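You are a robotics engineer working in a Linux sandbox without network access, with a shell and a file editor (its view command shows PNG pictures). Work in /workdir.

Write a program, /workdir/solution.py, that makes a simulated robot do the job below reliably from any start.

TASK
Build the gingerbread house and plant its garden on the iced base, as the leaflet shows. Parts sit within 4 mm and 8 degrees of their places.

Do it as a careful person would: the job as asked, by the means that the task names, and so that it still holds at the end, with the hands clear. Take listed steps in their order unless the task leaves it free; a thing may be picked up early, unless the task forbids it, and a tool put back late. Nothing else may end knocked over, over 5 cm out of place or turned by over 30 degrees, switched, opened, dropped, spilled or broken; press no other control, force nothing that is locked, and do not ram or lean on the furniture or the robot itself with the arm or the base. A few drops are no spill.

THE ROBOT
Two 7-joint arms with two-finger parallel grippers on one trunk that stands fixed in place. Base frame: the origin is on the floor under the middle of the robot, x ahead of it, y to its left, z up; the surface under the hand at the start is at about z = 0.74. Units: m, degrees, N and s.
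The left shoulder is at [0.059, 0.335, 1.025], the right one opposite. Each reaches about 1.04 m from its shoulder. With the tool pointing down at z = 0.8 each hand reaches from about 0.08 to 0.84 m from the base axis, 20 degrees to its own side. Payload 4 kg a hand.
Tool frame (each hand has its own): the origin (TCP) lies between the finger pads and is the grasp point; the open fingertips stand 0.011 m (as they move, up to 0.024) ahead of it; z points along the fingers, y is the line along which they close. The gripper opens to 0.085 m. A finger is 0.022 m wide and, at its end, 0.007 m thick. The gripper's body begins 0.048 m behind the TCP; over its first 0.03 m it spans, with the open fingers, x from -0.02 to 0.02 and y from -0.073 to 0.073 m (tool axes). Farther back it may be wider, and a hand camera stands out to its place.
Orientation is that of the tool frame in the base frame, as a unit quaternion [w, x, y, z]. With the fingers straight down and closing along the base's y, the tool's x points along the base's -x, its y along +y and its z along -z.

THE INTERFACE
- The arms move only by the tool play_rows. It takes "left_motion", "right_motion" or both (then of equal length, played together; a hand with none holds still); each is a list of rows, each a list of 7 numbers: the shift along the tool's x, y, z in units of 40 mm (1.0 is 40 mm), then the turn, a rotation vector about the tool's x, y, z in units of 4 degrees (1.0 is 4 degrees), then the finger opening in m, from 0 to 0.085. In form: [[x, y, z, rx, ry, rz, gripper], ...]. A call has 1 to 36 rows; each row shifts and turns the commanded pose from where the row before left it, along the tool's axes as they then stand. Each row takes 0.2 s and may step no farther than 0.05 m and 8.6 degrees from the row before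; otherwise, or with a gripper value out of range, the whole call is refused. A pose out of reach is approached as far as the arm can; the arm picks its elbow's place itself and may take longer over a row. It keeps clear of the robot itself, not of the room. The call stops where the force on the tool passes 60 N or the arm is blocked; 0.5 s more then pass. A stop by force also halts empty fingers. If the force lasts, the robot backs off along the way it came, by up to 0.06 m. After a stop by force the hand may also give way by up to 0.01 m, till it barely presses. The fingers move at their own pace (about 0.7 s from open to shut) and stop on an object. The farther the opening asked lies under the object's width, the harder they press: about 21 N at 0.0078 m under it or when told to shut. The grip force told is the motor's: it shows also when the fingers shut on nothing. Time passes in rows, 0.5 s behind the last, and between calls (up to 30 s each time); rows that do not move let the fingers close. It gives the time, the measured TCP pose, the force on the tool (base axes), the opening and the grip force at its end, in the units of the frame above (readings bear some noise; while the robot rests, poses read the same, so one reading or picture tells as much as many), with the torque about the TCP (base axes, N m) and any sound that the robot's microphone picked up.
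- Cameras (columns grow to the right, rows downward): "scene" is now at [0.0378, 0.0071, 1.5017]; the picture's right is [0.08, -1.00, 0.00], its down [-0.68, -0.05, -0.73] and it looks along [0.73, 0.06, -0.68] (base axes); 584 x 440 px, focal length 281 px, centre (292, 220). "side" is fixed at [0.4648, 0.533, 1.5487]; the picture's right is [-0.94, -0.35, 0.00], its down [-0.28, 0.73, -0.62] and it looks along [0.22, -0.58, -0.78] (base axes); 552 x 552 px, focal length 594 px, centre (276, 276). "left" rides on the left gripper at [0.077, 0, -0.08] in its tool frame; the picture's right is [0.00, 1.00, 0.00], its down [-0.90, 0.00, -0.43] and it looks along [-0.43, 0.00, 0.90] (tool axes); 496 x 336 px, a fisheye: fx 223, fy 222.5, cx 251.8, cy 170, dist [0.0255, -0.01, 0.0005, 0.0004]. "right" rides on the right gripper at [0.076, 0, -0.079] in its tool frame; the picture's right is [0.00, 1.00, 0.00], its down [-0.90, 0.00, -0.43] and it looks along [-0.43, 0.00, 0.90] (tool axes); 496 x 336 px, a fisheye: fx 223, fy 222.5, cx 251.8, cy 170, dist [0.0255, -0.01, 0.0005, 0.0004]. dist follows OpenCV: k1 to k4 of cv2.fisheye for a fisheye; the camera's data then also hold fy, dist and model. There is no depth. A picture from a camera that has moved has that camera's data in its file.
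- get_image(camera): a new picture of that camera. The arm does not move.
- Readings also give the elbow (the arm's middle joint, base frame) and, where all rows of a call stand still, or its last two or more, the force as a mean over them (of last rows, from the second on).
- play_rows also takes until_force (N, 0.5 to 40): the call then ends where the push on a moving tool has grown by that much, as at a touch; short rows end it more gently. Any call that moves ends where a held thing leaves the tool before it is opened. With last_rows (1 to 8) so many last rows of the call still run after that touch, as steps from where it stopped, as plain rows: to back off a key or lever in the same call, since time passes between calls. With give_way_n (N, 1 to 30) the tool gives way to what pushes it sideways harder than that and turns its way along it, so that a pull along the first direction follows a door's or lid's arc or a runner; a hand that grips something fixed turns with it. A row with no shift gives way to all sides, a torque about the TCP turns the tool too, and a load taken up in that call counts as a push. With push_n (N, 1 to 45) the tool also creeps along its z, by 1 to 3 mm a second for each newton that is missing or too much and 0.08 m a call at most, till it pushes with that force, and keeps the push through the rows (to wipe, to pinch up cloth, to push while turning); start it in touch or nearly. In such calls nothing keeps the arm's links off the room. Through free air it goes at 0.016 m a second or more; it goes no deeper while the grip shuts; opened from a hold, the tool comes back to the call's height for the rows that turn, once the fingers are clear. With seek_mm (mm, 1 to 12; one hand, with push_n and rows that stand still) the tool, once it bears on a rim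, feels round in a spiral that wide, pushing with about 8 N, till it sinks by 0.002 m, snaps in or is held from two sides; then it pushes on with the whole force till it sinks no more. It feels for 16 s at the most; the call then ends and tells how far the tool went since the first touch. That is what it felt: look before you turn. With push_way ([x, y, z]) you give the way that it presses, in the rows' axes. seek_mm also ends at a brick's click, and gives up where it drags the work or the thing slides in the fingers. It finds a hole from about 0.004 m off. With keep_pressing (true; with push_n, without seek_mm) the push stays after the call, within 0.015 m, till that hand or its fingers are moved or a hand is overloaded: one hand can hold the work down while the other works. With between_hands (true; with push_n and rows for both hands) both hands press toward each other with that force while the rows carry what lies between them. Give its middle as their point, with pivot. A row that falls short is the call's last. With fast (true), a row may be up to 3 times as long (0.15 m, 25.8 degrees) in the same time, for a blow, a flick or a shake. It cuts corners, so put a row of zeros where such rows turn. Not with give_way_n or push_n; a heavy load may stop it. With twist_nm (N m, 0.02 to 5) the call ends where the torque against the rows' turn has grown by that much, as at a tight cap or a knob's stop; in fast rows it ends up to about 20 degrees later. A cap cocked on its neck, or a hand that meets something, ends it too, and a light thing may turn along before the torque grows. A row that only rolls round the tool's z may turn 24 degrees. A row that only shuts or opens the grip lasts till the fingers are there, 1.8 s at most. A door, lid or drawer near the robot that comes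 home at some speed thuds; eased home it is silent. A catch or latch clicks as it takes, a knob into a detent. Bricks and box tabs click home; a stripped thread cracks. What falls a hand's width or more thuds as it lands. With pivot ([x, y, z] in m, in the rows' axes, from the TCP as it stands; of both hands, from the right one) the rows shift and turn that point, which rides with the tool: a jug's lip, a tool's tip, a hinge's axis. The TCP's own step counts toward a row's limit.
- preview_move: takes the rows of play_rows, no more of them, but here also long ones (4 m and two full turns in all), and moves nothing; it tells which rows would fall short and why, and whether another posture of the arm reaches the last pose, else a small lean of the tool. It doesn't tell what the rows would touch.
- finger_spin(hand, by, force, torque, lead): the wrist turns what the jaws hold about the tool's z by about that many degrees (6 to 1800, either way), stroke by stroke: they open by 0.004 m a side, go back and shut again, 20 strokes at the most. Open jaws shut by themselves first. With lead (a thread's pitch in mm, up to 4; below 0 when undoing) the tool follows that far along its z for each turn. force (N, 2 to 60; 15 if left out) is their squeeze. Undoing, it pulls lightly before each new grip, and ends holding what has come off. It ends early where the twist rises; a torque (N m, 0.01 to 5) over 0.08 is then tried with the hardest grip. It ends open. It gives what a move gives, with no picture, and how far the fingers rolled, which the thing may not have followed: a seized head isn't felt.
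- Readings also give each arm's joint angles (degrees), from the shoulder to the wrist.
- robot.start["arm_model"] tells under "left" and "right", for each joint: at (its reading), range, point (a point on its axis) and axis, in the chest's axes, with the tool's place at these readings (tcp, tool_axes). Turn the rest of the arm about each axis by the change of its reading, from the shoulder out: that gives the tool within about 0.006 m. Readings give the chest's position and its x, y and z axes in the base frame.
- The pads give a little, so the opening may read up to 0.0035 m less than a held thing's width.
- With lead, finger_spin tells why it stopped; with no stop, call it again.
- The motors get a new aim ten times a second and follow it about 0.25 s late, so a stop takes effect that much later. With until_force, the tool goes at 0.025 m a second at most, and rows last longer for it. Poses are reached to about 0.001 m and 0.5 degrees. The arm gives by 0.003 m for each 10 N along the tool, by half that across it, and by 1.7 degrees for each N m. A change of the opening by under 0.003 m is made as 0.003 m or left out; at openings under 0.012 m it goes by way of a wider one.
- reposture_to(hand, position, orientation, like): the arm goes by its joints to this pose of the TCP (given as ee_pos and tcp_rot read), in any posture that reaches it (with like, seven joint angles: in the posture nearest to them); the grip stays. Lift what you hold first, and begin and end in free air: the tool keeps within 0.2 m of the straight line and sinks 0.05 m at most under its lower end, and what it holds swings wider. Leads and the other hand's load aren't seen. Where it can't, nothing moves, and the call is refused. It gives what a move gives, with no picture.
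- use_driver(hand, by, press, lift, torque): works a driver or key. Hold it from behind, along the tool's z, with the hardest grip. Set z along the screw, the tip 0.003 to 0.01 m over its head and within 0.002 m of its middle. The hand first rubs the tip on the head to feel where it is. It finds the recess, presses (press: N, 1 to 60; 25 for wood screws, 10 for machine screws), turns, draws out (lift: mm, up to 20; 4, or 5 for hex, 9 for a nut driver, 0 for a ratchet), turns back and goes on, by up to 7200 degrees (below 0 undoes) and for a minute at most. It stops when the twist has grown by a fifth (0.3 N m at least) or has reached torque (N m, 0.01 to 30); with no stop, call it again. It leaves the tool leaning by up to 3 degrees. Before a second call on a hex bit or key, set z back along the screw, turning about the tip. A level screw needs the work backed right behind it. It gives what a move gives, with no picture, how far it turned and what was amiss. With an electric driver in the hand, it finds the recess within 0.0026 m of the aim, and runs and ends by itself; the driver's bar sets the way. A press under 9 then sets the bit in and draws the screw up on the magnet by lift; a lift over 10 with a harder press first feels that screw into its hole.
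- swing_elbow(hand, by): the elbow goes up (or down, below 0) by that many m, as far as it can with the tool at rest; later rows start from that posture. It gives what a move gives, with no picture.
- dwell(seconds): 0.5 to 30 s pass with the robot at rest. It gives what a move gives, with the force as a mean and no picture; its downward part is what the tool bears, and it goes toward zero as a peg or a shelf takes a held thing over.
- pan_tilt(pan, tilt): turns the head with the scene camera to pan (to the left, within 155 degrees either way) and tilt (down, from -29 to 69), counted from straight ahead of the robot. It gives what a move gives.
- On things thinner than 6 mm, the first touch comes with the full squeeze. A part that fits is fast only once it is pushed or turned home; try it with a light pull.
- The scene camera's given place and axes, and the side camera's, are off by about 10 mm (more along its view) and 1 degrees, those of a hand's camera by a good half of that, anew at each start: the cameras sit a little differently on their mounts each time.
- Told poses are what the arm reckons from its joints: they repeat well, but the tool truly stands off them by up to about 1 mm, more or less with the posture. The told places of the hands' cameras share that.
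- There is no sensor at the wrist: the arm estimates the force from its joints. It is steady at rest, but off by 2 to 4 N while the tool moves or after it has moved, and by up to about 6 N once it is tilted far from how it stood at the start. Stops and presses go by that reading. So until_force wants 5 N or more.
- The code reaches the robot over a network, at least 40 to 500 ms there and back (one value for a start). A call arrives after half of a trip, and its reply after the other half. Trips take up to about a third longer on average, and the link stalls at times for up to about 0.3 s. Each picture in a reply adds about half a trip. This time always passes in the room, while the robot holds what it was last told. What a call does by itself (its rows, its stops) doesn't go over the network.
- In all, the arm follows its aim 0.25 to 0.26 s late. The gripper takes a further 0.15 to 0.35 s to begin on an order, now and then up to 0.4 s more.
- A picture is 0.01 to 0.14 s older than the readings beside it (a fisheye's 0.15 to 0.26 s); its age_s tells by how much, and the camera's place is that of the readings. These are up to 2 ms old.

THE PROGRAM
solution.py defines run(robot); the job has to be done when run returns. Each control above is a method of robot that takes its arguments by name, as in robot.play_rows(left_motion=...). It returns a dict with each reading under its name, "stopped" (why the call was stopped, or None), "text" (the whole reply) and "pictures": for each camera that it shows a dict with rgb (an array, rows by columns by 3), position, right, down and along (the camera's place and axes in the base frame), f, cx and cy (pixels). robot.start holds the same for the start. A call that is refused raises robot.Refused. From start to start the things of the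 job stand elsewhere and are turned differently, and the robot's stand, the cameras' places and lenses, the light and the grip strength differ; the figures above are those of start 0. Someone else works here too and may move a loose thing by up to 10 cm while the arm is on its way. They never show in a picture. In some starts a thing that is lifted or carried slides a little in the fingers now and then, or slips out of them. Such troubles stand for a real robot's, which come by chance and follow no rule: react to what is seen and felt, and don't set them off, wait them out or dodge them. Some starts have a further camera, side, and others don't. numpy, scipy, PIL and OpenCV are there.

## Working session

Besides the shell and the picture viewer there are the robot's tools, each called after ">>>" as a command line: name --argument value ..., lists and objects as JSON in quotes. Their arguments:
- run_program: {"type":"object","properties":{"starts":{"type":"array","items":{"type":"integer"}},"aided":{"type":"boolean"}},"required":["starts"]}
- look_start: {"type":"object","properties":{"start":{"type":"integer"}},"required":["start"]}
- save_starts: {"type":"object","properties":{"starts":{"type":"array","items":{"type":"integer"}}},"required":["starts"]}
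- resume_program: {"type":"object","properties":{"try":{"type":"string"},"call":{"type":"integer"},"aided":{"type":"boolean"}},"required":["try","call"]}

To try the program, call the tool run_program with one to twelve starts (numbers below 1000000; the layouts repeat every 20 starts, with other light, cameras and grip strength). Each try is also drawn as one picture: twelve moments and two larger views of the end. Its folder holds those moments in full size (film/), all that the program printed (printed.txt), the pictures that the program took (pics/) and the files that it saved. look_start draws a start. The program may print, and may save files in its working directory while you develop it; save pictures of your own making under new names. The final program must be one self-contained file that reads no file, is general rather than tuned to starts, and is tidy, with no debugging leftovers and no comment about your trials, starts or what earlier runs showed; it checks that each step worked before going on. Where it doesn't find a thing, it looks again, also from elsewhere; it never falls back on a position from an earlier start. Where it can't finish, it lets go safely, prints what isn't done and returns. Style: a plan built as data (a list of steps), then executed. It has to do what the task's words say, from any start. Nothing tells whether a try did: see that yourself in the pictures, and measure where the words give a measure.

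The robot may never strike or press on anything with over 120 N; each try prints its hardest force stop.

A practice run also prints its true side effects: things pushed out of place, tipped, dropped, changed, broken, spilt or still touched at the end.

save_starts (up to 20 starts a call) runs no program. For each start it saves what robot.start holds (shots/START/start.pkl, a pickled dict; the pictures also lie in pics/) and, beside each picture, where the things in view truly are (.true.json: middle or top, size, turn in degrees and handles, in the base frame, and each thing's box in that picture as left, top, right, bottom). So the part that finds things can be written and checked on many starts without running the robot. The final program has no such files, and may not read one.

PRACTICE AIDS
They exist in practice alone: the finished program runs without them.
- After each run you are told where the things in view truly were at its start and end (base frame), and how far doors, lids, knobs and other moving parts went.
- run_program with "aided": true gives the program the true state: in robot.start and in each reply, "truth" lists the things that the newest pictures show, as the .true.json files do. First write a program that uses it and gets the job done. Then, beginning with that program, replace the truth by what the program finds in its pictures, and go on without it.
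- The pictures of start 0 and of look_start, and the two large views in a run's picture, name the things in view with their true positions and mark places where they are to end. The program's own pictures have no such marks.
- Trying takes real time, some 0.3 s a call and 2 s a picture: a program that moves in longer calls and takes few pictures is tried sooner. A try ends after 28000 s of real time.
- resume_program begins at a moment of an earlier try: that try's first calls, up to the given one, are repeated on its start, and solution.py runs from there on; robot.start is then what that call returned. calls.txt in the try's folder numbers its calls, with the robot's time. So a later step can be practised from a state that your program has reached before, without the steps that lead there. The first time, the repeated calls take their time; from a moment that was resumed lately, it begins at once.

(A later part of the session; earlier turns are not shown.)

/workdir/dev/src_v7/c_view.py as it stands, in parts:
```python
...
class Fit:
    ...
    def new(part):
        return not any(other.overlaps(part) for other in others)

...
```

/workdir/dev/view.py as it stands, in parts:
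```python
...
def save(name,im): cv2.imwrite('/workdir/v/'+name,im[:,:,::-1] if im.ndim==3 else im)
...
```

```bash
cd /workdir && python3 - <<'E'
import glob,os,re
from PIL import Image,ImageDraw
dirs=sorted(glob.glob('runs/069_*')+glob.glob('runs/070_*'))
sheet=Image.new('RGB',(5*330,2*330))
for i,d in enumerate(dirs):
    fs=sorted(glob.glob(d+'/pics/*.png'),key=lambda f:int(os.path.basename(f).split('_')[0]))
    im=Image.open(fs[-3]).convert('RGB').crop((112,30,392,310)).resize((330,330),Image.LANCZOS)
    ImageDraw.Draw(im).text((4,4),d[-3:]+' '+os.path.basename(fs[-3]),fill='yellow')
    sheet.paste(im,(i%5*330,i//5*330))
sheet.save('dev/final_sheet.png')
E
```

```text
(no output)
```

View /workdir/dev/final_sheet.png

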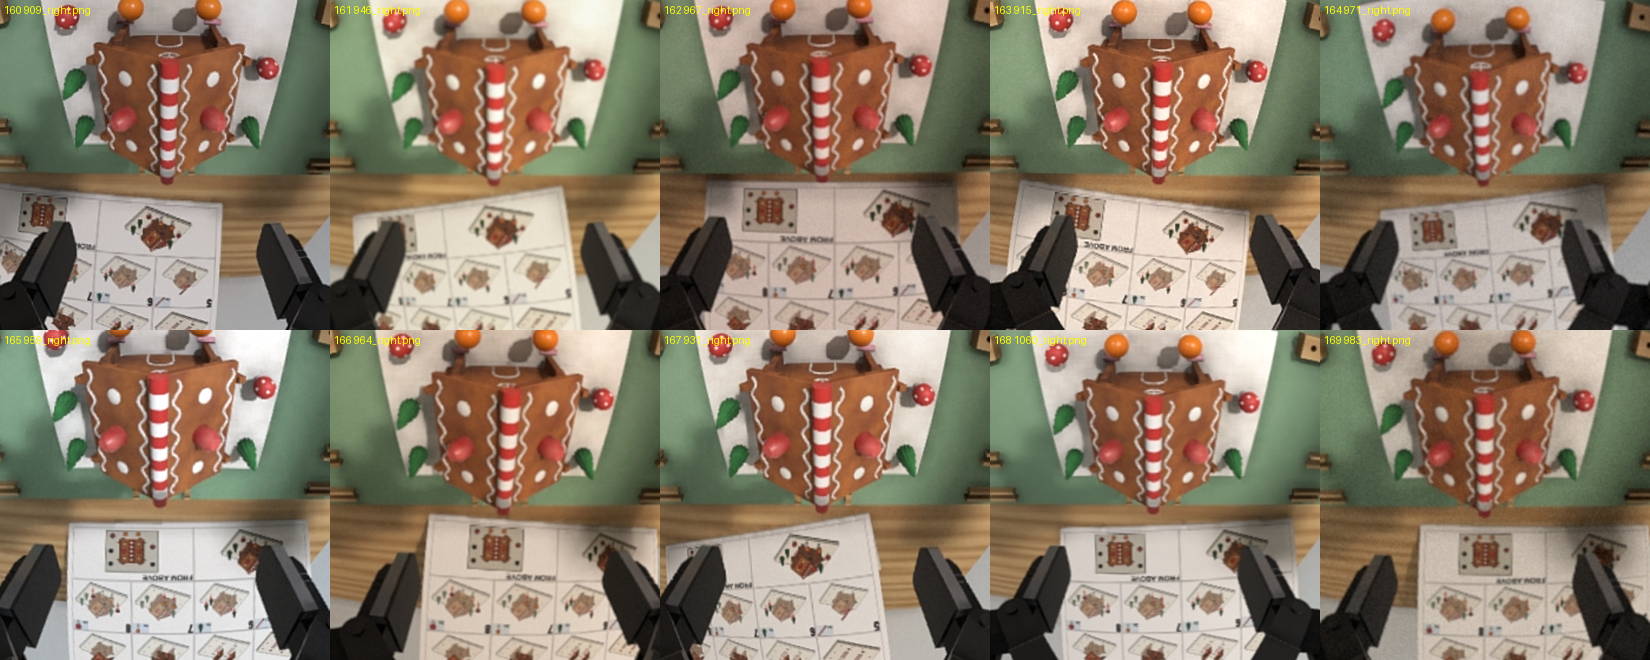

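>>> run_program --starts '[154]'

```text
start 154: the program ran to its end; ended at 1285 s after 945 calls; force stops 0; side effects: none; picture: runs/071_start154/film.png
truly, at the start (base frame, m): gingerbread wall middle [0.723, 0.235, 0.773], turned -90.0 degrees; gingerbread gable middle [0.793, 0.235, 0.792], turned -90.0 degrees; gingerbread roof middle [0.648, 0.235, 0.759], turned 0.0 degrees; gingerbread wall middle [0.723, -0.255, 0.773], turned -90.0 degrees; gingerbread gable middle [0.793, -0.255, 0.792], turned -90.0 degrees; gingerbread roof middle [0.648, -0.255, 0.759], turned 0.0 degrees; peppermint stick middle [0.799, -0.01, 0.764], turned 0.0 degrees; sugar tree middle [0.568, 0.155, 0.78], turned -90.0 degrees; sugar tree middle [0.568, 0.251, 0.78], turned -90.0 degrees; sugar tree middle [0.568, -0.25, 0.78], turned -90.0 degrees; orange lollipop middle [0.568, 0.203, 0.78], turned -90.0 degrees; orange lollipop middle [0.568, -0.31, 0.78], turned -90.0 degrees; red toadstool middle [0.568, 0.299, 0.771], turned -90.0 degrees; red toadstool middle [0.568, -0.19, 0.771], turned -90.0 degrees; iced base middle [0.653, -0.01, 0.759], turned -90.0 degrees; green work board middle [0.683, -0.01, 0.752], turned -90.0 degrees
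truly, at the end (base frame, m): gingerbread wall middle [0.653, 0.03, 0.789], turned 180.0 degrees; gingerbread gable middle [0.613, -0.01, 0.808], turned -90.0 degrees; gingerbread roof middle [0.653, 0.025, 0.842], turned 90.0 degrees; gingerbread wall middle [0.653, -0.05, 0.789], turned 0.0 degrees; gingerbread gable middle [0.694, -0.01, 0.808], turned -90.0 degrees; gingerbread roof middle [0.653, -0.045, 0.842], turned -90.0 degrees; peppermint stick middle [0.653, -0.01, 0.858], turned -90.0 degrees; sugar tree middle [0.652, -0.107, 0.78], turned -82.0 degrees; sugar tree middle [0.713, 0.086, 0.78], turned -90.0 degrees; sugar tree middle [0.713, -0.107, 0.78], turned -90.0 degrees; orange lollipop middle [0.575, 0.02, 0.78], turned 174.0 degrees; orange lollipop middle [0.575, -0.04, 0.78], turned 0.0 degrees; red toadstool middle [0.633, 0.086, 0.771], turned -90.0 degrees; red toadstool middle [0.583, -0.101, 0.771], turned -90.0 degrees
The house is built and the garden planted.
```

```bash
cd /workdir; cmp solution.py dev/sol_v7.py && echo final-is-v7
```

```text
final-is-v7
```

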